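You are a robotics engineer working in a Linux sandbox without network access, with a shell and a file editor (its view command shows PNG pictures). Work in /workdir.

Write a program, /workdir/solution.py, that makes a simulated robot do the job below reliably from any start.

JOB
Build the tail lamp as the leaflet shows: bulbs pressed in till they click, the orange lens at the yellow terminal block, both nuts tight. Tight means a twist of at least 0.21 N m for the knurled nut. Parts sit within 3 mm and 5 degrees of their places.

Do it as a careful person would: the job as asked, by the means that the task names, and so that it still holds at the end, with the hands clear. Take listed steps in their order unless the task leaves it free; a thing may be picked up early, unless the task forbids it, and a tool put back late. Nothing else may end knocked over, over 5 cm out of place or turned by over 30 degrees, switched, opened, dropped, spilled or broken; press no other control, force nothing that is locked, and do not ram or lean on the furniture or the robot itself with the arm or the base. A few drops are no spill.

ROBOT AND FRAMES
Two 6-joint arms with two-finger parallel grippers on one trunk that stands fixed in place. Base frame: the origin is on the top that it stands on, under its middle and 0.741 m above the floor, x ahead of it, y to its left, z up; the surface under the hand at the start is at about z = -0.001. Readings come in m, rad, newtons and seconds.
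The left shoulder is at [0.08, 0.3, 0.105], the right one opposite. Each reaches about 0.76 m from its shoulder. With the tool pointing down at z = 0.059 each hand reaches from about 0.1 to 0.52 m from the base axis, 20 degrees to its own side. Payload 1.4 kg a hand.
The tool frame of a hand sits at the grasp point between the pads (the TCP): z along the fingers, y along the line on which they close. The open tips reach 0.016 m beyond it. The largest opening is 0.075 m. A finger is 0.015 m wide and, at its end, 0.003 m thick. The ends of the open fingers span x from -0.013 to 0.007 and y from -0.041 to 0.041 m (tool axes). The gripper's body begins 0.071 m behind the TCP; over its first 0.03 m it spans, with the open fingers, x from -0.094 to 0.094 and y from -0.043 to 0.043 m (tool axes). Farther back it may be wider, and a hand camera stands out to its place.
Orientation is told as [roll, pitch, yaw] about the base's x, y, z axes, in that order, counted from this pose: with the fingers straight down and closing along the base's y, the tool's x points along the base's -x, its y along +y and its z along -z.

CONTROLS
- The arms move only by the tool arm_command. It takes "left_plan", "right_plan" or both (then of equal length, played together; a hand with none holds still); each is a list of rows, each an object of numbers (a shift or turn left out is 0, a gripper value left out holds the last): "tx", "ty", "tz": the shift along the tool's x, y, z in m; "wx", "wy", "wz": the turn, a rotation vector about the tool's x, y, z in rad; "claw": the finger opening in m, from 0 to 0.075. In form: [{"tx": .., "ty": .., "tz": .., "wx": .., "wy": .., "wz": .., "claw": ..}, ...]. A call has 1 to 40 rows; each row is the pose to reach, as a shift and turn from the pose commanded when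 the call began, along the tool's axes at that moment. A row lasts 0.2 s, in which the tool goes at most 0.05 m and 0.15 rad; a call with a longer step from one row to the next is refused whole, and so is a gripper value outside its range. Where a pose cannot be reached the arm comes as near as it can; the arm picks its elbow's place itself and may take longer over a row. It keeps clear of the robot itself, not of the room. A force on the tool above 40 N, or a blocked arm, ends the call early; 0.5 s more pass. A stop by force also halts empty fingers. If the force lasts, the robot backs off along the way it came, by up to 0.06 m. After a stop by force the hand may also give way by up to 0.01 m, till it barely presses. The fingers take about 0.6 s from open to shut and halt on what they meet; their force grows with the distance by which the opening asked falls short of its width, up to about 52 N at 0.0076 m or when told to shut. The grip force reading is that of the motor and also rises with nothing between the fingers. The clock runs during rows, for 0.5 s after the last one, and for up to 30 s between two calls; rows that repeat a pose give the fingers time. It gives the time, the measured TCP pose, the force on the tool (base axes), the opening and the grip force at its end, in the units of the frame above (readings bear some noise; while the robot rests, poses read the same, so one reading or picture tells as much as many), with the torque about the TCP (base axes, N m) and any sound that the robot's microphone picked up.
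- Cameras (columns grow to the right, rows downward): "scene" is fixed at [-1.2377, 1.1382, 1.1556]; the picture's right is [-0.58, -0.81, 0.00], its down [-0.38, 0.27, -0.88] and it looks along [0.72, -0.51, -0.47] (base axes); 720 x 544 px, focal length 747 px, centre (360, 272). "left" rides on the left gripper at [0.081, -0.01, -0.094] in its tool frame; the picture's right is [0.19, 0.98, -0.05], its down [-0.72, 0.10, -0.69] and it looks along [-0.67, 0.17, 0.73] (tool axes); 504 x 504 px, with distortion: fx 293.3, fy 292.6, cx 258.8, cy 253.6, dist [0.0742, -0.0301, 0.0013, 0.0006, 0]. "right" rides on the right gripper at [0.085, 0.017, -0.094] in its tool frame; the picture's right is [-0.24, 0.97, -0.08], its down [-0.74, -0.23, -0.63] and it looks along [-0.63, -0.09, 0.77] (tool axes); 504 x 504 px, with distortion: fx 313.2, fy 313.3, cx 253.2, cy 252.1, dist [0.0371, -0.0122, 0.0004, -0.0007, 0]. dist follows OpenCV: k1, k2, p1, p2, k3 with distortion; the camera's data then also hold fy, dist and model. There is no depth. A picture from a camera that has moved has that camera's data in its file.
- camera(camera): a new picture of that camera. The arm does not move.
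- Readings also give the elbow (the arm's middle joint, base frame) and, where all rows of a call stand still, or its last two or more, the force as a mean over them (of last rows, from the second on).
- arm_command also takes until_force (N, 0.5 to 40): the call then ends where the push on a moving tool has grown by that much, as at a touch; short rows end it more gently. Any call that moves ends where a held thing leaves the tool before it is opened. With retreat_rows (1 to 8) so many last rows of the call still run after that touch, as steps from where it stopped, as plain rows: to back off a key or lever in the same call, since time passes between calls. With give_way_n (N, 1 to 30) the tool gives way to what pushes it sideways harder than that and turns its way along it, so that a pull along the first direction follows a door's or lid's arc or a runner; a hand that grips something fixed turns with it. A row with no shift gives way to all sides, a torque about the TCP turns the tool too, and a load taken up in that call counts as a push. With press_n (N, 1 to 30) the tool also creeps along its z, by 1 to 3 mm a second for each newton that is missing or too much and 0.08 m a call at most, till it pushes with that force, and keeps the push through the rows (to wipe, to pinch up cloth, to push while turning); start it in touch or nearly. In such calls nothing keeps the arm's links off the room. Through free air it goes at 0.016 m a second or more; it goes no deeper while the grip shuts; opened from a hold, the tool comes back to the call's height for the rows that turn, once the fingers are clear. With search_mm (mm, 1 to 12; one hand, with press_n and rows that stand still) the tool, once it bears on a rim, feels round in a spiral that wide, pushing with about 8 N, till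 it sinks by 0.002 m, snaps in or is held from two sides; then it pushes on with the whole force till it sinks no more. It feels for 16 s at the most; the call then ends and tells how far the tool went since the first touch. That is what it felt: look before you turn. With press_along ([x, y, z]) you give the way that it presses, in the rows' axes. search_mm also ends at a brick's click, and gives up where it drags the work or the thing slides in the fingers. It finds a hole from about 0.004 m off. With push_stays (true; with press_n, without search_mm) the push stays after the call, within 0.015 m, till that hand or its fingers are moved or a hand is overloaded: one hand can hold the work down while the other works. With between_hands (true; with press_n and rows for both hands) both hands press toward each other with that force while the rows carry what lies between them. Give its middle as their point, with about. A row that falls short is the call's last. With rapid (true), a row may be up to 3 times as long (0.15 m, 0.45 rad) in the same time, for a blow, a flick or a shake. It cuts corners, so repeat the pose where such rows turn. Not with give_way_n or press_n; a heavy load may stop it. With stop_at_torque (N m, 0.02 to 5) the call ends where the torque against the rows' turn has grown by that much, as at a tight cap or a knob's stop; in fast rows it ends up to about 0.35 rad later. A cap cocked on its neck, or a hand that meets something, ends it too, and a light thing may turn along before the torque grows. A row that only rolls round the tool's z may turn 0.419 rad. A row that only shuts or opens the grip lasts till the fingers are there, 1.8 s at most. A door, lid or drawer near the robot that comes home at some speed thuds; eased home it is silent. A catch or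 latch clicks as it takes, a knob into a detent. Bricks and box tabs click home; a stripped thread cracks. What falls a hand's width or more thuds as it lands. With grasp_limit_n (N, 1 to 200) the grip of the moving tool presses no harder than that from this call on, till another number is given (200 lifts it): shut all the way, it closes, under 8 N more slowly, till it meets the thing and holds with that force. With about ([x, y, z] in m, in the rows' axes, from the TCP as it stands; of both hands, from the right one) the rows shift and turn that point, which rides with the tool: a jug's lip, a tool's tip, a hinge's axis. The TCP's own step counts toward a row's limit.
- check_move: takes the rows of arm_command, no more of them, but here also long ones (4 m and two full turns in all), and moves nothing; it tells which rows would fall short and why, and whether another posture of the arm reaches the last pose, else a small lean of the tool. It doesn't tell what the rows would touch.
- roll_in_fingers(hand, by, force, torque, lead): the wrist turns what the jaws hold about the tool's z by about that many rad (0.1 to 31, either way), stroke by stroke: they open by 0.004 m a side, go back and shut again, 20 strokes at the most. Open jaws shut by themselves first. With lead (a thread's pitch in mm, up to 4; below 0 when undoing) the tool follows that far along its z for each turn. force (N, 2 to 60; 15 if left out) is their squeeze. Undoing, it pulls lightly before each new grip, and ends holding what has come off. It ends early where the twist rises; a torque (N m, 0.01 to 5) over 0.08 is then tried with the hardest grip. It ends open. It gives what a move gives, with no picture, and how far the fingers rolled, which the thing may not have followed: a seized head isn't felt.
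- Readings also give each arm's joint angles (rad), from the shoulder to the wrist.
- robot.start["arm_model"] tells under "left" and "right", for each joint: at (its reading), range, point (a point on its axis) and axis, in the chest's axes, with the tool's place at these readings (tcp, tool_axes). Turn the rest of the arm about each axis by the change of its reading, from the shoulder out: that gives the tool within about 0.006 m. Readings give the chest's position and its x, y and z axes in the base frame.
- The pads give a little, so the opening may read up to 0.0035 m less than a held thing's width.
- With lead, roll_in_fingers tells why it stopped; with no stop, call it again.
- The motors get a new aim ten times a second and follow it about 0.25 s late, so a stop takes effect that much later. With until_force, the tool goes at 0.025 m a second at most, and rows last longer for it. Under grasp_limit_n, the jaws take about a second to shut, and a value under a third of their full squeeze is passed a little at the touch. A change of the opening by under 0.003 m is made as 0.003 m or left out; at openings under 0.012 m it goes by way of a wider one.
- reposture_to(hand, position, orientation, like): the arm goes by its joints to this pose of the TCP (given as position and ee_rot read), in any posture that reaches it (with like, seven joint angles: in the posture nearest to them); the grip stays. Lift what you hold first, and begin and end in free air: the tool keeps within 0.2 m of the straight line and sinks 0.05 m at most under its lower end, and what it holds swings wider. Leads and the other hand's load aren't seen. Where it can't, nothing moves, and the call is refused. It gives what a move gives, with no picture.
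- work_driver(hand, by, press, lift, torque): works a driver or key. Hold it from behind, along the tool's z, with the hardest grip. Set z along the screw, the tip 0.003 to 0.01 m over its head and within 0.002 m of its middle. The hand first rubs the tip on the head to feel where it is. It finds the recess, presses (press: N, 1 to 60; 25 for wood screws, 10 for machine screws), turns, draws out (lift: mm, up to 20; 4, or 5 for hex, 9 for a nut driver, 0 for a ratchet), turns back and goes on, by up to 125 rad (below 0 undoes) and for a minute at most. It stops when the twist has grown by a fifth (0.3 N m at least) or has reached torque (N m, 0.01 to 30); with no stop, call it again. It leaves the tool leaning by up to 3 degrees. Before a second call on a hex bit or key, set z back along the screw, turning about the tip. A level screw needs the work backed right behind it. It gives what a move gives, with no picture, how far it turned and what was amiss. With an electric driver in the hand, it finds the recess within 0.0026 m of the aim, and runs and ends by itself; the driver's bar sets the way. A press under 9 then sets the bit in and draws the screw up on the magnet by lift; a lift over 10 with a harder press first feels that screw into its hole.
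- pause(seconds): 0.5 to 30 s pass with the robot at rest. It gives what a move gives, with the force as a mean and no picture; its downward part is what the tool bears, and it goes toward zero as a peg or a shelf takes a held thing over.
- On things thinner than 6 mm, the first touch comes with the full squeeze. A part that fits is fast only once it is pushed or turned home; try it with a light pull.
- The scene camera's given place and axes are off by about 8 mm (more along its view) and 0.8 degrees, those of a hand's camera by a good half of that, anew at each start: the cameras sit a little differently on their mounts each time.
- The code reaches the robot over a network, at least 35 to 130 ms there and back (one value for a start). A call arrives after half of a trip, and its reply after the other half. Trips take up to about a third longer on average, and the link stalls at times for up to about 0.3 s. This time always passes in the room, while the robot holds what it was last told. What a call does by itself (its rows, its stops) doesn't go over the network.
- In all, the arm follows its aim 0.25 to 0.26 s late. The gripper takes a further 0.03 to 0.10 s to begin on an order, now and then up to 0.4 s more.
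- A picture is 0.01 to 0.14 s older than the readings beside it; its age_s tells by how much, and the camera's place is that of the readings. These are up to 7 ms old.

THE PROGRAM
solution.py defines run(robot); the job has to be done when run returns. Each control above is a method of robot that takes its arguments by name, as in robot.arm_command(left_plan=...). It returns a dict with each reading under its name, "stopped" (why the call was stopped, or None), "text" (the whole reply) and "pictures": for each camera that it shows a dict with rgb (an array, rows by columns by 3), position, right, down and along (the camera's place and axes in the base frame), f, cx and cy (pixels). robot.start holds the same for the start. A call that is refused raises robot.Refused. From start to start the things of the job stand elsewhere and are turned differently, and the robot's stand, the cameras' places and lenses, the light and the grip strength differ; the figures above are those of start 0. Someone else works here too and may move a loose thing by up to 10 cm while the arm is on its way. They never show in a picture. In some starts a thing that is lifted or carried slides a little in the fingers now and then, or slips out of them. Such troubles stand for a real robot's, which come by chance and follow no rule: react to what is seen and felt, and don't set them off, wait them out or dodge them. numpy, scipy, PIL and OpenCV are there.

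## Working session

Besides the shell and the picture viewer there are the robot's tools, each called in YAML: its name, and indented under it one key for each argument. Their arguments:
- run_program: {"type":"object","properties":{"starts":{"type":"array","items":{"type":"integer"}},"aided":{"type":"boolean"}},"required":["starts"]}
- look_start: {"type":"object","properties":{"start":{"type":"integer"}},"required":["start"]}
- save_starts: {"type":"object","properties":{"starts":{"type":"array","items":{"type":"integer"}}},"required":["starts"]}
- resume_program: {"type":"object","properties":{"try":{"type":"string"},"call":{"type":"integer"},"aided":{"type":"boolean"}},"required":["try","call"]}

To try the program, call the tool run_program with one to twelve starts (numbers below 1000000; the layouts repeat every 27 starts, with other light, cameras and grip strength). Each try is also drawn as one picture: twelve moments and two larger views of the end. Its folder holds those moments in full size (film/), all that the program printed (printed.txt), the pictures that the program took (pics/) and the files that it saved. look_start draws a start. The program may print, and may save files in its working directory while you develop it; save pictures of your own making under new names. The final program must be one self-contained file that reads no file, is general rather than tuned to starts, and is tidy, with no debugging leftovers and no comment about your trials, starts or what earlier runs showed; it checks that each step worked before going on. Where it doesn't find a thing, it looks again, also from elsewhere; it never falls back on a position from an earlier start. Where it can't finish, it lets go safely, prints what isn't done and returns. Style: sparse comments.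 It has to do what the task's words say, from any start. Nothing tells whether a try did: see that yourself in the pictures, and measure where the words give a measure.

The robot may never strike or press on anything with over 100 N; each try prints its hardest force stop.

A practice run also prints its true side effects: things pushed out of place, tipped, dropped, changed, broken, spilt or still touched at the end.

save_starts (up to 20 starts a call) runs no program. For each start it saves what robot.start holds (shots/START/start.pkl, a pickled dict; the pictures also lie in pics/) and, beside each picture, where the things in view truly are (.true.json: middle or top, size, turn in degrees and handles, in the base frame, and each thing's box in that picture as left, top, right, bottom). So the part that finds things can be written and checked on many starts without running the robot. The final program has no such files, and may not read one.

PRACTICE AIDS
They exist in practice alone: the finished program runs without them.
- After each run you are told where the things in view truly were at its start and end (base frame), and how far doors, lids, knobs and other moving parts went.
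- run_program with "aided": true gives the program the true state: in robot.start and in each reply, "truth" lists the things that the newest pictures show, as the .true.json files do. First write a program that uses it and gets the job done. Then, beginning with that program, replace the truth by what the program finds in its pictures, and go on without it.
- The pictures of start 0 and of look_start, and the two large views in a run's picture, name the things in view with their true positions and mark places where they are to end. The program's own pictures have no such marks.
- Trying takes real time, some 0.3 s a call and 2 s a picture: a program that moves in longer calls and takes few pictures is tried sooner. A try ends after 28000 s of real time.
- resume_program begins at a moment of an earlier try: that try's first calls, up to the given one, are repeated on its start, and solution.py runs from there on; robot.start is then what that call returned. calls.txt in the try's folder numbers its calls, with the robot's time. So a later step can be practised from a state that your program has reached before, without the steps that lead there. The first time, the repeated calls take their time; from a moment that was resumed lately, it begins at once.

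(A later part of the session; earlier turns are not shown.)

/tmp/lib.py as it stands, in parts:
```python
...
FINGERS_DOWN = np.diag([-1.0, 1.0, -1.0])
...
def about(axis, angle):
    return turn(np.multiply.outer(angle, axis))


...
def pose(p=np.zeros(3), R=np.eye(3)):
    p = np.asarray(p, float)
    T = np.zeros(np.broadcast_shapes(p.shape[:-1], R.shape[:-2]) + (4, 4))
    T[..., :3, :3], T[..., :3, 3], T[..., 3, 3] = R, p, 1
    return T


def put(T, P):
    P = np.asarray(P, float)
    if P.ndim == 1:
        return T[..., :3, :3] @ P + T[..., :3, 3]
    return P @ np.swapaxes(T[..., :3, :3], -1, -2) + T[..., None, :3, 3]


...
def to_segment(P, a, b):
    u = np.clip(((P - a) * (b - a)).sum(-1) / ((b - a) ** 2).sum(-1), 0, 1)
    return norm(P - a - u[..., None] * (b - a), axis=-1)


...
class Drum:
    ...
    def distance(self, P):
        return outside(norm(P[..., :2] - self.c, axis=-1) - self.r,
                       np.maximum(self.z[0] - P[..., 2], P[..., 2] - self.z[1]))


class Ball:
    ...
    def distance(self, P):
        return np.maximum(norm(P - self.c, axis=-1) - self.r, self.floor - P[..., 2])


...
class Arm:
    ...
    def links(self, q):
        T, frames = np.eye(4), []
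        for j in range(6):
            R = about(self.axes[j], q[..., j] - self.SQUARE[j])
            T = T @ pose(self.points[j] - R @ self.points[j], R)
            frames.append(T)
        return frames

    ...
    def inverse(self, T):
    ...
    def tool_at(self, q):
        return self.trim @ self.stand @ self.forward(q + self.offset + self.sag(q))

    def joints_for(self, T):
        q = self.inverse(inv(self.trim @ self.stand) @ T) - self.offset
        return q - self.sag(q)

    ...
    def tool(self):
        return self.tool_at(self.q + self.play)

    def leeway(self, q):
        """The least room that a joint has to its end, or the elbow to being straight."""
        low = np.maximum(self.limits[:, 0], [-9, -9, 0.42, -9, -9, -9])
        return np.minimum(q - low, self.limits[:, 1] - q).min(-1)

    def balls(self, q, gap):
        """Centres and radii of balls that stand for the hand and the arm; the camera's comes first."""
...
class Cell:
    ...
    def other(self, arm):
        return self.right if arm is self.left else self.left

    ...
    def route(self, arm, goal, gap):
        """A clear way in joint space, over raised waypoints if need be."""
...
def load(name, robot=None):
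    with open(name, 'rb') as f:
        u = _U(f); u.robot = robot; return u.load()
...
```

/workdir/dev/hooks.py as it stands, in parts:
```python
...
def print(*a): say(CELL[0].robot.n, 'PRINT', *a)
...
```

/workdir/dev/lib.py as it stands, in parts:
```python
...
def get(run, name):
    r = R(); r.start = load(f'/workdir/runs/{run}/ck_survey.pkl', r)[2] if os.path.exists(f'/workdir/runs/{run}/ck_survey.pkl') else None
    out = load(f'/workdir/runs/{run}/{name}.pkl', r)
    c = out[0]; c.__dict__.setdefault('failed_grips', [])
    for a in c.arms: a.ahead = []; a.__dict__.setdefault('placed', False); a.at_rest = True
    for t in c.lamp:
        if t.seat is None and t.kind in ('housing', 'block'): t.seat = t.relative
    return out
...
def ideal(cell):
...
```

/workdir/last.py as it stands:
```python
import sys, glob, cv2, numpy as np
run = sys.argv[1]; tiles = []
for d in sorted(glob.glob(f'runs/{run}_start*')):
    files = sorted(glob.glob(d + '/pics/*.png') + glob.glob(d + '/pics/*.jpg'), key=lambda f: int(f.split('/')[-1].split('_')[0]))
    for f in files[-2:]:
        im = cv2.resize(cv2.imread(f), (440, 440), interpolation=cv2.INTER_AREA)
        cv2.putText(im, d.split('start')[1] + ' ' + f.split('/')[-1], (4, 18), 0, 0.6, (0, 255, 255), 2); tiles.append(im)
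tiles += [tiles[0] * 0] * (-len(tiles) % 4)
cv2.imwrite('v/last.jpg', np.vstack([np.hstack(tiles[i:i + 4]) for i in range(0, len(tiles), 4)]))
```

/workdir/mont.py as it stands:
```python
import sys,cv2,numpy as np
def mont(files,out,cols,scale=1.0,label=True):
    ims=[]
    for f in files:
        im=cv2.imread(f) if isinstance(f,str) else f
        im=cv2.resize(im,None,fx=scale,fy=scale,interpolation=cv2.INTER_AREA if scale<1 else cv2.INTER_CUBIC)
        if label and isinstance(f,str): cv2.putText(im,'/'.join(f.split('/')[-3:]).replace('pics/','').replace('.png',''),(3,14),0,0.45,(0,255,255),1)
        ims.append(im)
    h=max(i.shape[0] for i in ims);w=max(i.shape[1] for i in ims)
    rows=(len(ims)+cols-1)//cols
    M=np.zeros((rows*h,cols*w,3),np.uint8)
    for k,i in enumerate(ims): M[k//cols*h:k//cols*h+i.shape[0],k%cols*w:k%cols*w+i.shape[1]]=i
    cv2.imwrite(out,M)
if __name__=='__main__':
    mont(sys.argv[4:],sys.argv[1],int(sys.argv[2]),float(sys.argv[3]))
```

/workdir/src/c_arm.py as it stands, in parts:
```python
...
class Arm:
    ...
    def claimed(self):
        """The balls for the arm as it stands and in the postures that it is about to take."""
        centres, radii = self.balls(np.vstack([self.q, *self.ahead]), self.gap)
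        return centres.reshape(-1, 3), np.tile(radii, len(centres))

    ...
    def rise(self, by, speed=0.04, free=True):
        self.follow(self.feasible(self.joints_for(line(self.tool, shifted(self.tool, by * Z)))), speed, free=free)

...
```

run_program:
  starts: [272,275,278,280,287,291,317,321]

```text
start 272: the program ran to its end; ended at 1450 s after 962 calls; force stops 0; side effects: none; picture: runs/070_start272/film.png
truly, at the start (base frame, m): lamp housing middle [0.223, 0.158, 0.028], turned -86.0 degrees; reflector plate middle [0.253, -0.277, 0.013], turned -86.0 degrees; cork gasket middle [0.328, -0.272, 0.014], turned 94.0 degrees; lamp bezel middle [0.401, -0.274, 0.012], turned 93.0 degrees; orange lens middle [0.319, 0.085, 0.015], turned 100.0 degrees; red lens middle [0.354, 0.175, 0.015], turned -44.0 degrees; white lens middle [0.398, 0.249, 0.015], turned -2.0 degrees; push-in bulb middle [0.229, 0.337, 0.019], turned -52.0 degrees; push-in bulb middle [0.284, 0.276, 0.011], turned 174.0 degrees; push-in bulb middle [0.418, 0.317, 0.008], turned -41.0 degrees; plate board middle [0.323, -0.272, 0.002], turned -86.0 degrees; lamp board middle [0.29, 0.232, 0.002], turned -86.0 degrees; tail lamp leaflet middle [0.593, 0.031, 0.126], turned -86.0 degrees
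truly, at the end (base frame, m): lamp housing middle [0.223, 0.158, 0.028], turned -86.0 degrees; cork gasket middle [0.231, 0.158, 0.032], turned -87.0 degrees; lamp bezel middle [0.231, 0.159, 0.038], turned 94.0 degrees; orange lens middle [0.227, 0.213, 0.043], turned 107.0 degrees; red lens middle [0.231, 0.159, 0.043], turned -88.0 degrees; white lens middle [0.234, 0.104, 0.043], turned -52.0 degrees; knurled nut middle [0.224, 0.269, 0.05], turned 149.0 degrees; knurled nut middle [0.238, 0.049, 0.05], turned 93.0 degrees; plate board middle [0.323, -0.272, 0.002], turned -86.0 degrees; lamp board middle [0.29, 0.232, 0.002], turned -86.0 degrees; tail lamp leaflet middle [0.593, 0.031, 0.126], turned -86.0 degrees
Setback at the bezel: the bezel has slipped.
The tail lamp is built.

start 275: the program ran to its end; ended at 1535 s after 1039 calls; force stops 0; side effects: none; picture: runs/070_start275/film.png
truly, at the start (base frame, m): lamp housing middle [0.282, 0.136, 0.035], turned -95.0 degrees; reflector plate middle [0.244, -0.298, 0.019], turned -95.0 degrees; cork gasket middle [0.318, -0.302, 0.02], turned 87.0 degrees; lamp bezel middle [0.392, -0.312, 0.018], turned 85.0 degrees; orange lens middle [0.388, 0.03, 0.022], turned 129.0 degrees; red lens middle [0.477, 0.256, 0.022], turned -10.0 degrees; white lens middle [0.396, 0.111, 0.022], turned 103.0 degrees; push-in bulb middle [0.317, 0.313, 0.026], turned 53.0 degrees; push-in bulb middle [0.35, 0.325, 0.018], turned -150.0 degrees; push-in bulb middle [0.548, 0.349, 0.01], turned -128.0 degrees; knurled nut middle [0.322, 0.423, 0.009], turned 39.0 degrees; knurled nut middle [0.436, 0.388, 0.016], turned -129.0 degrees; plate board middle [0.313, -0.304, 0.008], turned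 -95.0 degrees; lamp board middle [0.361, 0.199, 0.008], turned -95.0 degrees; tail lamp leaflet middle [0.631, -0.063, 0.133], turned -96.0 degrees; bench seat middle [0.318, 0.274, -0.215], turned -95.0 degrees
truly, at the end (base frame, m): lamp housing middle [0.283, 0.136, 0.035], turned -96.0 degrees; reflector plate middle [0.29, 0.136, 0.034], turned -96.0 degrees; cork gasket middle [0.291, 0.135, 0.039], turned 84.0 degrees; lamp bezel middle [0.291, 0.136, 0.046], turned 84.0 degrees; orange lens middle [0.296, 0.191, 0.05], turned 145.0 degrees; red lens middle [0.291, 0.135, 0.05], turned -84.0 degrees; white lens middle [0.286, 0.08, 0.05], turned 59.0 degrees; knurled nut middle [0.28, 0.025, 0.057], turned 106.0 degrees; knurled nut middle [0.301, 0.246, 0.058], turned 120.0 degrees; plate board middle [0.313, -0.304, 0.008], turned -95.0 degrees; pickup cab middle [0.269, -0.243, -0.205], turned -95.0 degrees; lamp board middle [0.362, 0.199, 0.008], turned -95.0 degrees; load bed middle [0.259, -0.35, -0.215], turned -95.0 degrees; tail lamp leaflet middle [0.631, -0.063, 0.133], turned -96.0 degrees; engine hood middle [0.281, 0.345, -0.218], turned -95.0 degrees; cab roof middle [0.232, -0.137, -0.23], turned -95.0 degrees
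The tail lamp is built.

start 278: the program ran to its end; ended at 1345 s after 887 calls; force stops 0; side effects: none; picture: runs/070_start278/film.png
truly, at the start (base frame, m): lamp housing middle [0.217, 0.119, 0.03], turned -90.0 degrees; reflector plate middle [0.207, -0.318, 0.015], turned -90.0 degrees; cork gasket middle [0.291, -0.323, 0.016], turned -92.0 degrees; lamp bezel middle [0.372, -0.319, 0.014], turned 90.0 degrees; orange lens middle [0.315, 0.122, 0.017], turned -4.0 degrees; red lens middle [0.427, 0.229, 0.014], turned 137.0 degrees; white lens middle [0.327, 0.03, 0.017], turned -13.0 degrees; push-in bulb middle [0.225, 0.316, 0.021], turned 131.0 degrees; push-in bulb middle [0.289, 0.292, 0.021], turned 21.0 degrees; push-in bulb middle [0.338, 0.323, 0.013], turned 79.0 degrees; knurled nut middle [0.278, 0.347, 0.011], turned 155.0 degrees; knurled nut middle [0.428, 0.349, 0.004], turned 142.0 degrees; plate board middle [0.284, -0.319, 0.004], turned -90.0 degrees; lamp board middle [0.288, 0.186, 0.004], turned -90.0 degrees; tail lamp leaflet middle [0.576, -0.036, 0.129], turned -90.0 degrees
truly, at the end (base frame, m): lamp housing middle [0.218, 0.12, 0.03], turned -90.0 degrees; reflector plate middle [0.225, 0.12, 0.029], turned 90.0 degrees; cork gasket middle [0.225, 0.12, 0.033], turned 90.0 degrees; lamp bezel middle [0.226, 0.12, 0.04], turned -90.0 degrees; red lens middle [0.225, 0.12, 0.044], turned 76.0 degrees; white lens middle [0.225, 0.066, 0.044], turned -38.0 degrees; knurled nut middle [0.224, 0.012, 0.052], turned -99.0 degrees; plate board middle [0.284, -0.319, 0.004], turned -90.0 degrees; lamp board middle [0.288, 0.186, 0.004], turned -90.0 degrees; tail lamp leaflet middle [0.576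, -0.036, 0.129], turned -90.0 degrees
The tail lamp is built.

start 280: the program ran to its end; ended at 1519 s after 1081 calls; force stops 0; side effects: none; picture: runs/070_start280/film.png
truly, at the start (base frame, m): lamp housing middle [0.236, 0.144, 0.026], turned -93.0 degrees; reflector plate middle [0.209, -0.296, 0.014], turned -93.0 degrees; cork gasket middle [0.284, -0.3, 0.015], turned 87.0 degrees; lamp bezel middle [0.371, -0.299, 0.013], turned 91.0 degrees; red lens middle [0.444, 0.265, 0.011], turned 5.0 degrees; white lens middle [0.361, 0.165, 0.014], turned 157.0 degrees; push-in bulb middle [0.326, 0.275, 0.01], turned 80.0 degrees; push-in bulb middle [0.451, 0.351, 0.003], turned 3.0 degrees; knurled nut middle [0.325, 0.377, 0.008], turned 63.0 degrees; knurled nut middle [0.388, 0.381, 0.008], turned -50.0 degrees; plate board middle [0.28, -0.299, 0.003], turned -93.0 degrees; lamp board middle [0.307, 0.205, 0.001], turned -93.0 degrees; tail lamp leaflet middle [0.584, -0.054, 0.126], turned -94.0 degrees
truly, at the end (base frame, m): lamp housing middle [0.236, 0.144, 0.026], turned -93.0 degrees; cork gasket middle [0.243, 0.143, 0.03], turned 87.0 degrees; lamp bezel middle [0.244, 0.143, 0.036], turned -93.0 degrees; red lens middle [0.243, 0.143, 0.04], turned -66.0 degrees; white lens middle [0.24, 0.091, 0.04], turned 116.0 degrees; knurled nut middle [0.238, 0.04, 0.047], turned 159.0 degrees; plate board middle [0.28, -0.299, 0.003], turned -93.0 degrees; lamp board middle [0.308, 0.205, 0.001], turned -93.0 degrees; tail lamp leaflet middle [0.584, -0.054, 0.126], turned -94.0 degrees
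Setback at the gasket: the gasket does not go in.
The tail lamp is built.

start 287: the program ran to its end; ended at 1269 s after 818 calls; force stops 0; side effects: none; picture: runs/070_start287/film.png
truly, at the start (base frame, m): lamp housing middle [0.215, 0.231, 0.029], turned -89.0 degrees; reflector plate middle [0.226, -0.198, 0.011], turned -89.0 degrees; cork gasket middle [0.305, -0.195, 0.012], turned 90.0 degrees; lamp bezel middle [0.38, -0.197, 0.01], turned 91.0 degrees; orange lens middle [0.395, 0.328, 0.014], turned -175.0 degrees; red lens middle [0.328, 0.249, 0.014], turned 180.0 degrees; white lens middle [0.345, 0.145, 0.014], turned 112.0 degrees; push-in bulb middle [0.298, 0.455, 0.01], turned -23.0 degrees; knurled nut middle [0.237, 0.473, 0.008], turned 128.0 degrees; plate board middle [0.298, -0.198, 0.0], turned -89.0 degrees; lamp board middle [0.293, 0.307, 0.0], turned -89.0 degrees; tail lamp leaflet middle [0.588, 0.092, 0.123], turned -90.0 degrees
truly, at the end (base frame, m): lamp housing middle [0.216, 0.231, 0.029], turned -90.0 degrees; reflector plate middle [0.224, 0.231, 0.027], turned -89.0 degrees; cork gasket middle [0.225, 0.231, 0.032], turned 91.0 degrees; lamp bezel middle [0.225, 0.231, 0.04], turned 90.0 degrees; orange lens middle [0.225, 0.292, 0.044], turned -164.0 degrees; red lens middle [0.225, 0.232, 0.044], turned 127.0 degrees; white lens middle [0.225, 0.171, 0.044], turned 74.0 degrees; knurled nut middle [0.223, 0.352, 0.053], turned -135.0 degrees; knurled nut middle [0.225, 0.111, 0.053], turned 158.0 degrees; plate board middle [0.298, -0.198, 0.0], turned -89.0 degrees; lamp board middle [0.294, 0.307, 0.0], turned -89.0 degrees; tail lamp leaflet middle [0.588, 0.092, 0.123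], turned -90.0 degrees
The tail lamp is built.

start 291: the program ran to its end; ended at 1503 s after 1018 calls; force stops 0; side effects: none; picture: runs/070_start291/film.png
truly, at the start (base frame, m): lamp housing middle [0.273, 0.103, 0.029], turned -95.0 degrees; reflector plate middle [0.226, -0.333, 0.015], turned -95.0 degrees; cork gasket middle [0.305, -0.344, 0.016], turned 83.0 degrees; lamp bezel middle [0.385, -0.348, 0.014], turned 85.0 degrees; orange lens middle [0.384, 0.138, 0.016], turned 8.0 degrees; red lens middle [0.45, 0.194, 0.016], turned 39.0 degrees; white lens middle [0.387, -0.006, 0.016], turned -41.0 degrees; push-in bulb middle [0.324, 0.258, 0.02], turned 15.0 degrees; push-in bulb middle [0.369, 0.3, 0.012], turned 92.0 degrees; push-in bulb middle [0.489, 0.293, 0.01], turned 30.0 degrees; knurled nut middle [0.358, 0.386, 0.003], turned -43.0 degrees; knurled nut middle [0.456, 0.347, 0.01], turned 8.0 degrees; plate board middle [0.301, -0.34, 0.004], turned -95.0 degrees; lamp board middle [0.347, 0.163, 0.003], turned -95.0 degrees; tail lamp leaflet middle [0.626, -0.058, 0.128], turned -96.0 degrees; pickup board middle [0.352, -0.052, -0.242], turned -96.0 degrees
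truly, at the end (base frame, m): lamp housing middle [0.273, 0.104, 0.029], turned -95.0 degrees; reflector plate middle [0.281, 0.104, 0.027], turned 84.0 degrees; cork gasket middle [0.281, 0.103, 0.032], turned -95.0 degrees; lamp bezel middle [0.281, 0.104, 0.038], turned -95.0 degrees; orange lens middle [0.285, 0.156, 0.042], turned 10.0 degrees; red lens middle [0.281, 0.103, 0.042], turned -9.0 degrees; white lens middle [0.277, 0.051, 0.042], turned -78.0 degrees; knurled nut middle [0.271, -0.002, 0.05], turned 15.0 degrees; plate board middle [0.301, -0.34, 0.004], turned -95.0 degrees; tail lamp leaflet middle [0.626, -0.058, 0.128], turned -96.0 degrees; lamp board middle [0.348, 0.163, 0.003], turned -95.0 degrees; pickup board middle [0.352, -0.052, -0.242], turned -96.0 degrees
Setback at the bulb: the bulb could not be pressed home.
The tail lamp is built.

start 317: the program ran to its end; ended at 1369 s after 871 calls; force stops 0; side effects: none; picture: runs/070_start317/film.png
truly, at the start (base frame, m): lamp housing middle [0.242, 0.134, 0.037], turned -96.0 degrees; reflector plate middle [0.199, -0.296, 0.019], turned -96.0 degrees; cork gasket middle [0.281, -0.304, 0.02], turned 84.0 degrees; lamp bezel middle [0.363, -0.312, 0.018], turned 84.0 degrees; orange lens middle [0.342, -0.002, 0.022], turned 134.0 degrees; red lens middle [0.387, 0.115, 0.022], turned -165.0 degrees; white lens middle [0.379, 0.242, 0.022], turned -64.0 degrees; push-in bulb middle [0.256, 0.332, 0.027], turned -29.0 degrees; push-in bulb middle [0.313, 0.315, 0.027], turned 104.0 degrees; push-in bulb middle [0.437, 0.342, 0.018], turned -97.0 degrees; knurled nut middle [0.293, 0.356, 0.016], turned -95.0 degrees; knurled nut middle [0.356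, 0.38, 0.016], turned 112.0 degrees; lamp board middle [0.325, 0.199, 0.008], turned -96.0 degrees; plate board middle [0.276, -0.303, 0.008], turned -96.0 degrees; tail lamp leaflet middle [0.596, 0.011, 0.132], turned -93.0 degrees
truly, at the end (base frame, m): lamp housing middle [0.242, 0.134, 0.037], turned -96.0 degrees; reflector plate middle [0.251, 0.133, 0.035], turned -96.0 degrees; cork gasket middle [0.251, 0.134, 0.04], turned 84.0 degrees; lamp bezel middle [0.251, 0.134, 0.047], turned 84.0 degrees; orange lens middle [0.256, 0.192, 0.052], turned 153.0 degrees; red lens middle [0.25, 0.134, 0.052], turned 158.0 degrees; white lens middle [0.245, 0.075, 0.052], turned -124.0 degrees; knurled nut middle [0.238, 0.016, 0.06], turned -103.0 degrees; knurled nut middle [0.262, 0.25, 0.06], turned 92.0 degrees; plate board middle [0.276, -0.303, 0.008], turned -96.0 degrees; lamp board middle [0.325, 0.199, 0.008], turned -96.0 degrees; tail lamp leaflet middle [0.596, 0.011, 0.132], turned -93.0 degrees
Setback at the nut: the nut is no longer where it was seen.
Setback at the nut: the right arm has no clear way.
Setback at the nut: the right arm has no clear way.
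The tail lamp is built.

start 321: the program ran to its end; ended at 1395 s after 901 calls; force stops 0; side effects: none; picture: runs/070_start321/film.png
truly, at the start (base frame, m): lamp housing middle [0.247, 0.165, 0.033], turned -84.0 degrees; reflector plate middle [0.3, -0.265, 0.018], turned -84.0 degrees; cork gasket middle [0.373, -0.258, 0.019], turned 96.0 degrees; lamp bezel middle [0.461, -0.244, 0.017], turned 96.0 degrees; orange lens middle [0.377, 0.176, 0.02], turned 7.0 degrees; red lens middle [0.42, 0.298, 0.02], turned 166.0 degrees; white lens middle [0.386, 0.091, 0.02], turned 125.0 degrees; push-in bulb middle [0.235, 0.389, 0.016], turned 171.0 degrees; push-in bulb middle [0.333, 0.308, 0.016], turned -97.0 degrees; push-in bulb middle [0.377, 0.406, 0.016], turned -78.0 degrees; knurled nut middle [0.265, 0.44, 0.013], turned 145.0 degrees; knurled nut middle [0.316, 0.44, 0.013], turned 47.0 degrees; plate board middle [0.37, -0.257, 0.007], turned -84.0 degrees; lamp board middle [0.313, 0.245, 0.006], turned -84.0 degrees; tail lamp leaflet middle [0.635, 0.026, 0.13], turned -84.0 degrees
truly, at the end (base frame, m): lamp housing middle [0.247, 0.165, 0.033], turned -84.0 degrees; reflector plate middle [0.255, 0.166, 0.032], turned -84.0 degrees; cork gasket middle [0.256, 0.166, 0.037], turned -84.0 degrees; lamp bezel middle [0.256, 0.166, 0.044], turned 96.0 degrees; orange lens middle [0.25, 0.224, 0.048], turned -4.0 degrees; red lens middle [0.255, 0.166, 0.048], turned 106.0 degrees; white lens middle [0.262, 0.11, 0.048], turned 112.0 degrees; knurled nut middle [0.243, 0.28, 0.056], turned 64.0 degrees; knurled nut middle [0.268, 0.053, 0.056], turned -70.0 degrees; plate board middle [0.37, -0.257, 0.007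], turned -84.0 degrees; lamp board middle [0.313, 0.245, 0.006], turned -84.0 degrees; tail lamp leaflet middle [0.635, 0.026, 0.13], turned -84.0 degrees
The tail lamp is built.
```

```bash
cd /workdir; python3 last.py 070
```

```text
(no output)
```

View /workdir/v/last.jpg

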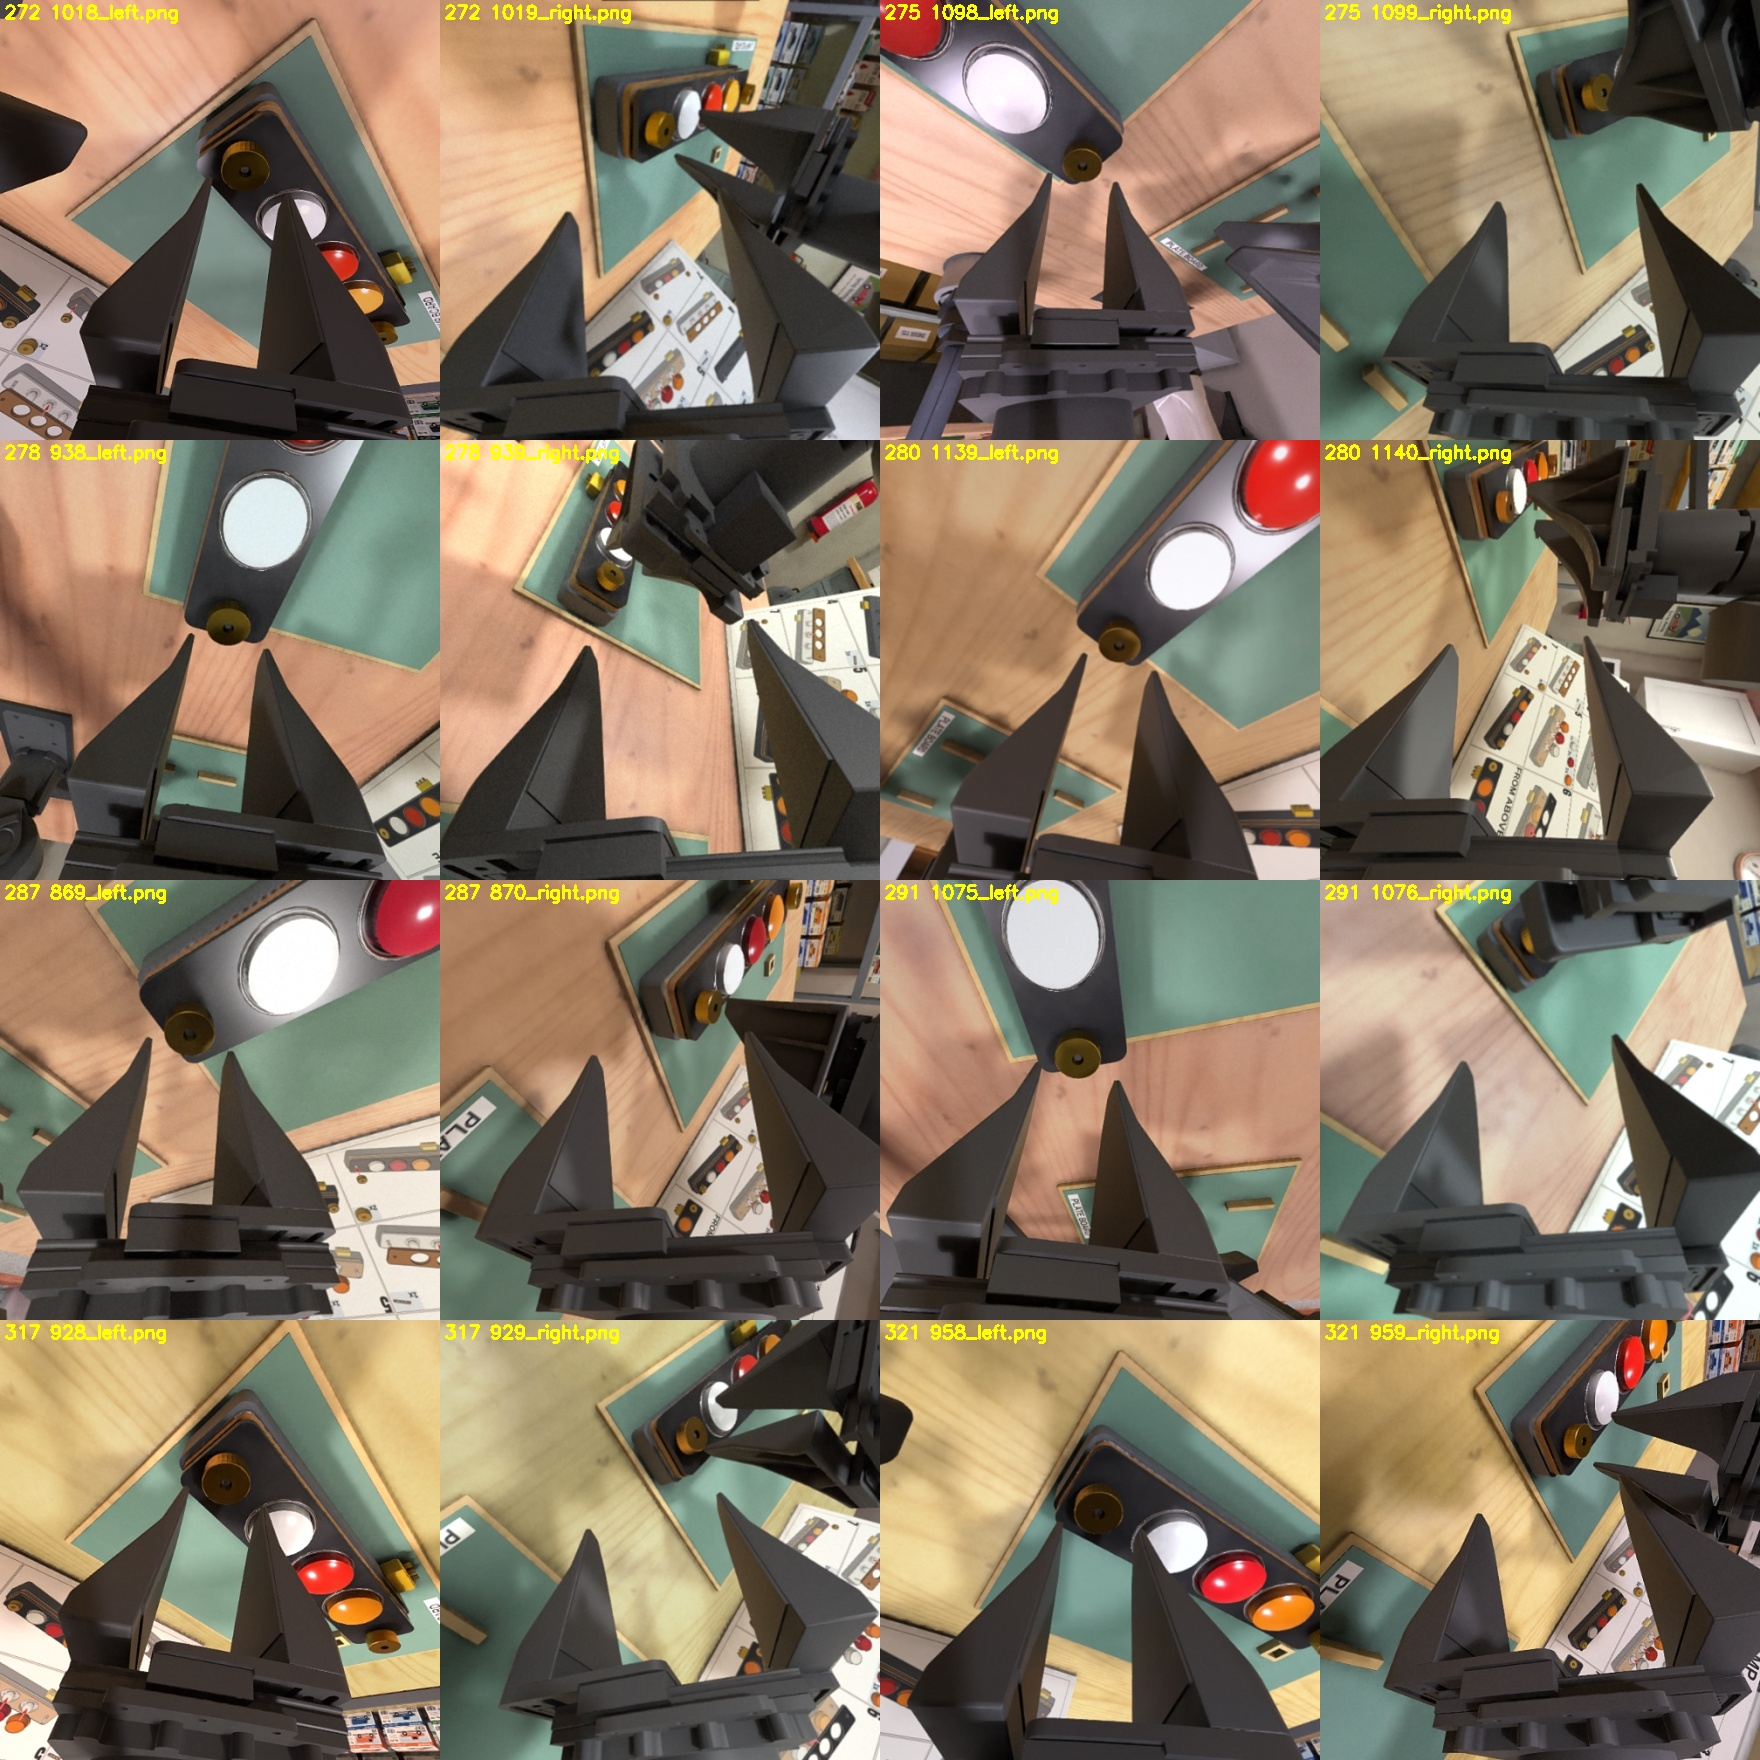

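```bash
cd /workdir
python3 - <<'EOF'
import re
for s in (317,):
    L=[l.split() for l in open(f'runs/070_start{s}/calls.txt') if l[0].isdigit()]
    code={'arm_command':'A','check_move':'c','pause':'.','camera':'P'}
    S=''.join(code[l[3]] for l in L)
    for i in range(500,len(S),100): print(i+1, L[i][1], S[i:i+100])
    print([(l[0], round(float(l[1])-float(k[1]))) for k,l in zip(L,L[1:]) if float(l[1])-float(k[1])>3 and l[3]!='arm_command'])
EOF
for s in 278 280 291 317; do ls runs/070_start$s/pics | grep png | sort -n | tail -32 | tr '\n' ' ' | sed 's/.png//g'; echo; done; cat pic.py
```

```text
501 664.1 .PPAAAAAAAA.PPcAcA..PAAAAA.PcccAccccA..PPAA.PPAAAccAcA..PAAAAAAAAAAAAAAAAAAAAAAAAAAAAAAAAAAAAAAAAAAA
601 877.7 AAAAAAAAAAAAAAAAAAAAAAAAAAAAAAAAAAAAAAAAAAAAAAAAAAAAAAAAAAAAAAAAAAAAAAAAAAAAAAAAAAAAAAcA..PPcAcA..PA
701 1023.4 AAcA.PcA.PcA.PAAAAAA.PccAcA..PPAA.PPA.PPAA.PPAAAcAcA..PAAAAAAAAcA.PAAAAAAAAAAAAAAAAAAAAAAAAAAAAAAAAA
801 1246.3 AAAAAAAAAAAAAAAAAAAAAAAAAAAAAAAAAAAAAAAAAAAAAAAAAAAAAAAAAAAAAcA..PPcAcA
[('93', 3), ('117', 18), ('749', 9)]
610_left 611_right 620_right 628_right 637_right 638_left 641_right 642_left 647_right 648_left 654_left 655_right 662_left 669_left 680_left 681_right 684_left 685_right 689_left 690_right 701_left 781_left 782_right 790_left 797_left 805_left 806_right 810_left 811_right 821_left 938_left 939_right 
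866_left 867_right 871_left 872_right 875_left 876_right 881_left 882_right 896_left 962_left 963_right 970_left 979_left 987_left 988_right 992_left 993_right 996_left 997_right 1001_left 1002_right 1005_left 1006_right 1010_left 1011_right 1014_left 1015_right 1019_left 1020_right 1031_left 1139_left 1140_right 
662_left 663_right 667_left 668_right 671_left 672_right 676_left 677_right 688_left 775_left 776_right 783_left 794_left 805_left 806_right 810_left 811_right 814_left 815_right 819_left 820_right 823_left 824_right 828_left 829_right 832_left 833_right 837_left 838_right 849_left 1075_left 1076_right 
545_right 546_left 551_right 552_left 562_left 563_right 570_left 578_left 590_left 591_right 595_left 596_right 608_left 747_left 748_right 756_left 763_left 767_left 771_left 779_left 787_left 788_right 793_left 794_right 797_left 798_right 802_left 803_right 813_left 825_left 928_left 929_right 
import sys,glob,os
from mont import mont
def pics(run):
    calls=[int(l.split()[0]) for l in open(f'/workdir/runs/{run}/calls.txt') if l.split()[-1]=='camera']
    files=sorted(glob.glob(f'/workdir/runs/{run}/pics/*.png'),key=lambda f:int(os.path.basename(f).split('_')[0]))
    return calls,files
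if __name__=='__main__':
    calls,files=pics(sys.argv[1]); print(len(calls),len(files),[os.path.basename(f) for f in files[:8]],calls[:8])
```

```bash
cd /workdir; cat src/[a-h]_*.py | cmp - solution.py && echo "solution = final build"; python3 - <<'EOF'
import cv2, numpy as np
sel=[(278,'781_left'),(278,'782_right'),(280,'962_left'),(280,'963_right'),(291,'775_left'),(291,'776_right'),(317,'813_left'),(317,'825_left')]
T=[]
for s,n in sel:
    im=cv2.resize(cv2.imread(f'runs/070_start{s}/pics/{n}.png'),(440,440),interpolation=cv2.INTER_AREA); cv2.putText(im,f'{s} {n}',(4,18),0,.6,(0,255,255),2); T.append(im)
cv2.imwrite('v/b.jpg',np.vstack([np.hstack(T[:4]),np.hstack(T[4:])]))
EOF
```

```text
solution = final build
```

View /workdir/v/b.jpg

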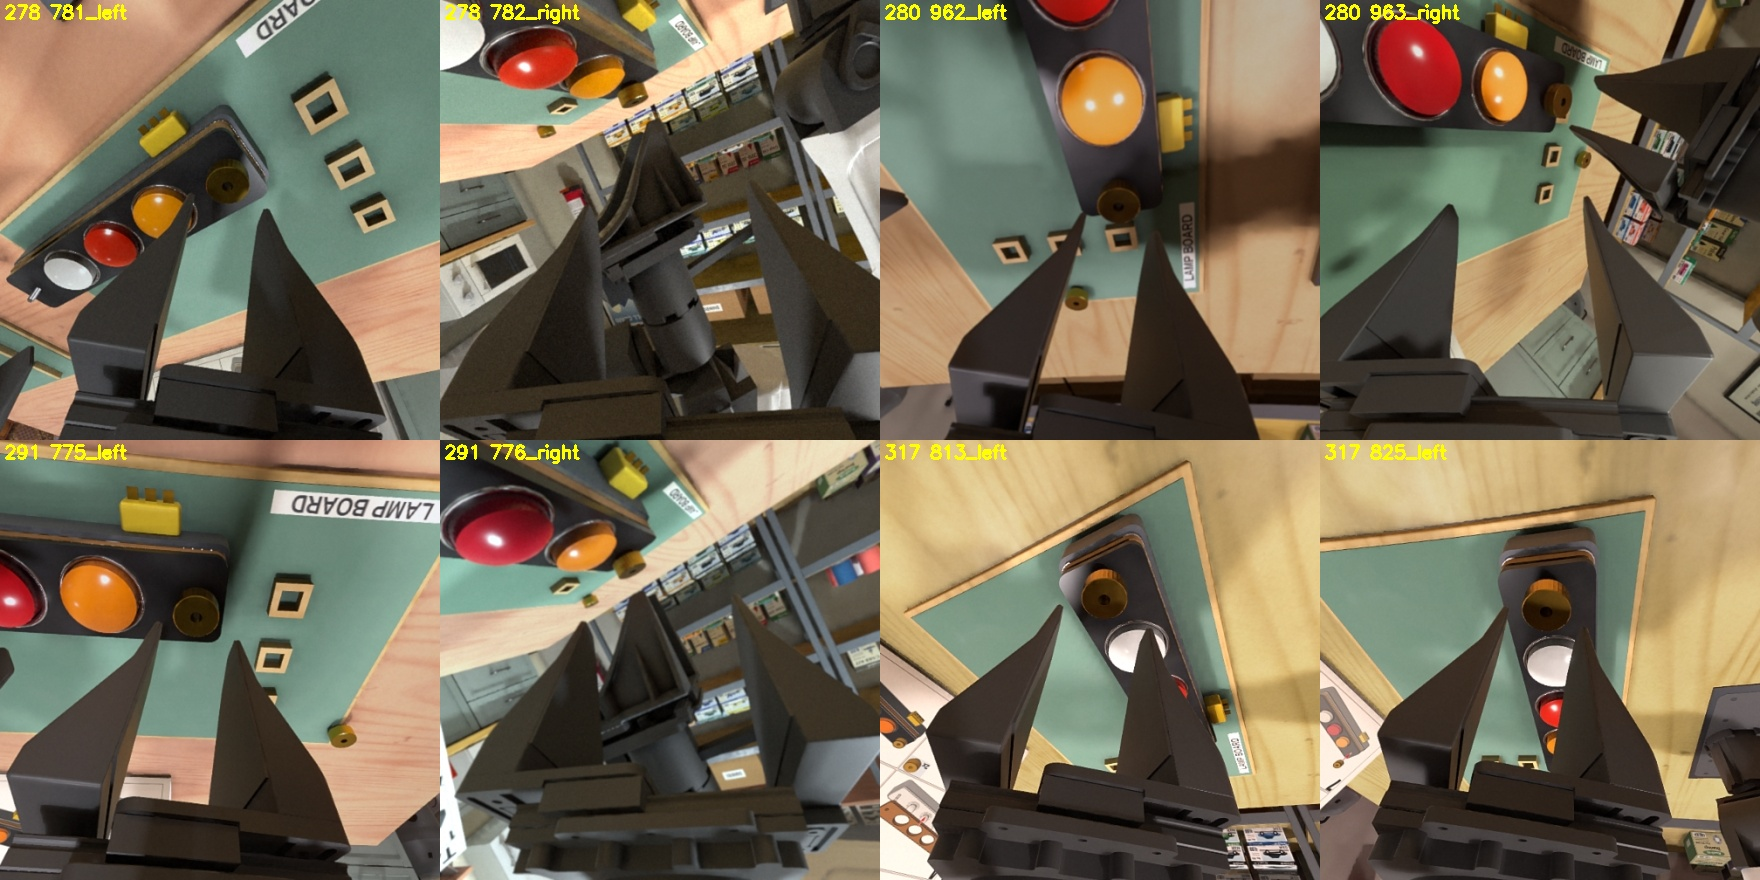

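```bash
cd /workdir/dev; cat lib.py; cat ../runs/070_start317/pics/803_right.json | head -c 700; echo; ls ../runs/066_start290 | grep ck_ | tr '\n' ' '; cat t62.py
```

```text
import sys, subprocess, os
os.environ['OMP_NUM_THREADS']='1'
subprocess.run(['bash','-c','cat src/[a-h]_*.py dev/dbg.py > /tmp/lib0.py'],cwd='/workdir'); sys.path.insert(0,'/tmp')
from lib0 import *
class R:
    class Refused(Exception): pass
    def check_move(self, **k): return {'text': 'ok'}
def get(run, name):
    r = R(); r.start = load(f'/workdir/runs/{run}/ck_survey.pkl', r)[2] if os.path.exists(f'/workdir/runs/{run}/ck_survey.pkl') else None
    out = load(f'/workdir/runs/{run}/{name}.pkl', r)
    c = out[0]; c.__dict__.setdefault('failed_grips', [])
    for a in c.arms: a.ahead = []; a.__dict__.setdefault('placed', False); a.at_rest = True
    for t in c.lamp:
        if t.seat is None and t.kind in ('housing', 'block'): t.seat = t.relative
    return out
def rel(cell, t):
    M = inv(cell.housing.T) @ t.T
    return f'{M[:3, 3] / cell.k} ax {np.degrees(M[:2, 2])} yaw {np.degrees(np.arctan2(M[1, 0], M[0, 0])):.2f}'
def ideal(cell):
    def send(self, aims, claw=None, **o):
        self.aim = np.array(aims[-1]); self.q = self.aim - self.bias
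        if claw is not None: self.gap = claw
        if self.held: self.held.T = self.tool @ self.grip
        return True
    Arm.send = send
    Arm.trace = lambda self, path, claw=None, free=True, **o: self.send([path[-1] + self.bias], claw)
    Arm.fingers = lambda self, gap, force=0: setattr(self, 'gap', gap)
{"position": [0.0667, -0.1878, 0.0887], "right": [-0.781, 0.5958, 0.1874], "down": [0.0006, -0.2994, 0.9541], "along": [0.6246, 0.7453, 0.2335], "f": 259.6, "cx": 242.2, "cy": 261.5, "fy": 259.9, "dist": [0.0528, -0.0204, -0.0013, 0.0002, 0], "model": "radial", "age_s": 0.036}
ck_122.pkl ck_142.pkl ck_171.pkl ck_193.pkl ck_213.pkl ck_238.pkl ck_258.pkl ck_304.pkl ck_322.pkl ck_345.pkl ck_365.pkl ck_384.pkl ck_418.pkl ck_438.pkl ck_467.pkl ck_492.pkl ck_520.pkl ck_554.pkl ck_574.pkl ck_608.pkl ck_633.pkl ck_651.pkl ck_733.pkl ck_755.pkl ck_764.pkl ck_survey.pkl o0637_check_hold_nut.jpg o0642_check_hold_nut.jpg o0651_check_hold_nut.jpg o0759_check_hold_nut.jpg # whole job with ideal motion and no vision: catches typos
from lib import *
import lib0
run=sys.argv[1]; cell=get(run,'ck_survey')[0]; ideal(cell)
view=cell.blank_view(cell.left,cell.robot.start['pictures']['left']); view.free[:]=0
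Cell.photo=lambda s,a:view
Cell.anchor=lambda *a,**k:None
Hands.check_hold=lambda *a:None
Hands.observe=lambda *a:[view]
lib0.track=lambda *a,**k:1
cur=[None]; n=[0]
_g=Hands.grasp
def grasp(s,arm,t,p): cur[0]=t; _g(s,arm,t,p)
Hands.grasp=grasp
def fingers(self,gap,force=0):
    self.gap=gap or WIDTH[cur[0].kind]*cell.k-.001
    n[0]+=force==200 and not gap; self.moment=np.array([0,0,.5 if n[0]%2==0 and force==200 else .08])
Arm.fingers=fingers
Arm.settle=lambda *a,**k:None
Arm.press=lambda s,*a,**k:(setattr(s,'clicked',True),True)[1]
_v=Fitting.verify
def verify(s): s.thing.T=cell.housing.T@s.seat(s.thing); _v(s); print('ok',s.name,end='; ')
Fitting.verify=verify
_h=Fitting.has_entered; m=[0]
def he(s,t):
    m[0]+=1; return _h(s,t) and m[0]%3>0
Fitting.has_entered=he
job=Job.__new__(Job); job.cell,job.hands=cell,Hands(cell); job.fittings=[Fitting(cell,*s) for s in Job.STEPS]
job.work(); job.withdraw(); print(job.undone)
```

```bash
cd /workdir/dev; cat > t90.py <<'EOF'
from lib import *
import json
cell = get('066_start290', 'ck_764')[0]; ideal(cell)
def q_of(arm, name, first):
    def cam(n):
        j = json.load(open(f'/workdir/runs/070_start317/pics/{n}.json')); return pose(j['position'], Rotation.from_matrix(np.column_stack([j['right'], j['down'], j['along']])).as_matrix())
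    return arm.inverse(cam(name) @ inv(arm.mount))
L, Rt = cell.arms
print('own', L.q, Rt.q)
L.q, Rt.q = q_of(L, '802_left', 0), q_of(Rt, '803_right', 0)
L.aim, Rt.aim = L.q.copy(), Rt.q.copy(); L.held = None; L.gap = 0.038; L.rise(0.03)
print(L.q, Rt.q, L.tool[:3, 3], Rt.tool[:3, 3], 'leeway', Rt.leeway(Rt.q), 'floor', cell.floor)
def parts(arm, q):
    centres, radii = arm.balls(q[None], arm.gap); frames, hand = arm.links(q[None]), radii < 0.04
    upper = put(frames[1], arm.points[1:3]); as_read = put(frames[5] @ arm.home @ inv(arm.tool_at(q[None])), centres[:, hand])
    theirs, tr = arm.other.claimed()
    return dict(floor=(centres[..., 2] - radii)[:, hand].min() - cell.floor, own=(to_segment(as_read, upper[:, :1], upper[:, 1:]) - 0.046 - radii[hand]).min(), foot=(to_segment(as_read, arm.base, arm.base + 0.1 * Z) - 0.065 - radii[hand]).min(),
        mast=(to_segment(centres, 0 * Z, Z) - 0.065 - radii).min(), other=(norm(centres[0][:, None] - theirs, axis=-1) - radii[:, None] - tr).min() - 0.02, things=min((t.distance(centres[0]) - radii).min() for t in cell.things))
Rm = about(Z, 0.2); goal = Rt.joints_for(pose(Rt.base + Rm @ [0.25, 0, 0.13], Rm @ FINGERS_DOWN))
print('goal', goal)
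for u in np.linspace(0, 1, 11): print(round(u, 1), {k: round(float(v) * 1e3) for k, v in parts(Rt, Rt.q + u * (goal - Rt.q)).items()})
for i in range(6): print(cell.route(Rt, goal, Rt.gap) is not None, end=' ')
EOF
python3 t90.py
```

```text
own [ 1.15  0.33  1.63  1.17  1.65 -1.06] [0.27 0.27 2.   0.69 0.43 0.48]
[ 1.09  0.44  1.31  1.43  1.5  -0.79] [ 1.46 -1.2   2.77  0.41  1.97  0.2 ] [0.23 0.   0.12] [ 0.14 -0.1   0.13] leeway 0.2812101367326001 floor 0.047457644888806015
goal [0.2  0.1  1.71 1.34 1.56 0.01]
0.0 {'floor': 18, 'own': 20, 'foot': 19, 'mast': 44, 'other': 25, 'things': 127}
0.1 {'floor': 35, 'own': 11, 'foot': 12, 'mast': 57, 'other': 25, 'things': 125}
0.2 {'floor': 53, 'own': 9, 'foot': 11, 'mast': 75, 'other': 6, 'things': 120}
0.3 {'floor': 68, 'own': 14, 'foot': 15, 'mast': 95, 'other': -12, 'things': 117}
0.4 {'floor': 68, 'own': 25, 'foot': 26, 'mast': 114, 'other': -15, 'things': 120}
0.5 {'floor': 68, 'own': 39, 'foot': 39, 'mast': 135, 'other': -22, 'things': 128}
0.6 {'floor': 68, 'own': 50, 'foot': 56, 'mast': 159, 'other': -35, 'things': 140}
0.7 {'floor': 69, 'own': 58, 'foot': 74, 'mast': 175, 'other': -27, 'things': 156}
0.8 {'floor': 68, 'own': 64, 'foot': 92, 'mast': 187, 'other': 4, 'things': 175}
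0.9 {'floor': 68, 'own': 67, 'foot': 111, 'mast': 195, 'other': 40, 'things': 193}
1.0 {'floor': 66, 'own': 67, 'foot': 129, 'mast': 200, 'other': 75, 'things': 179}
True False True True False False 
```

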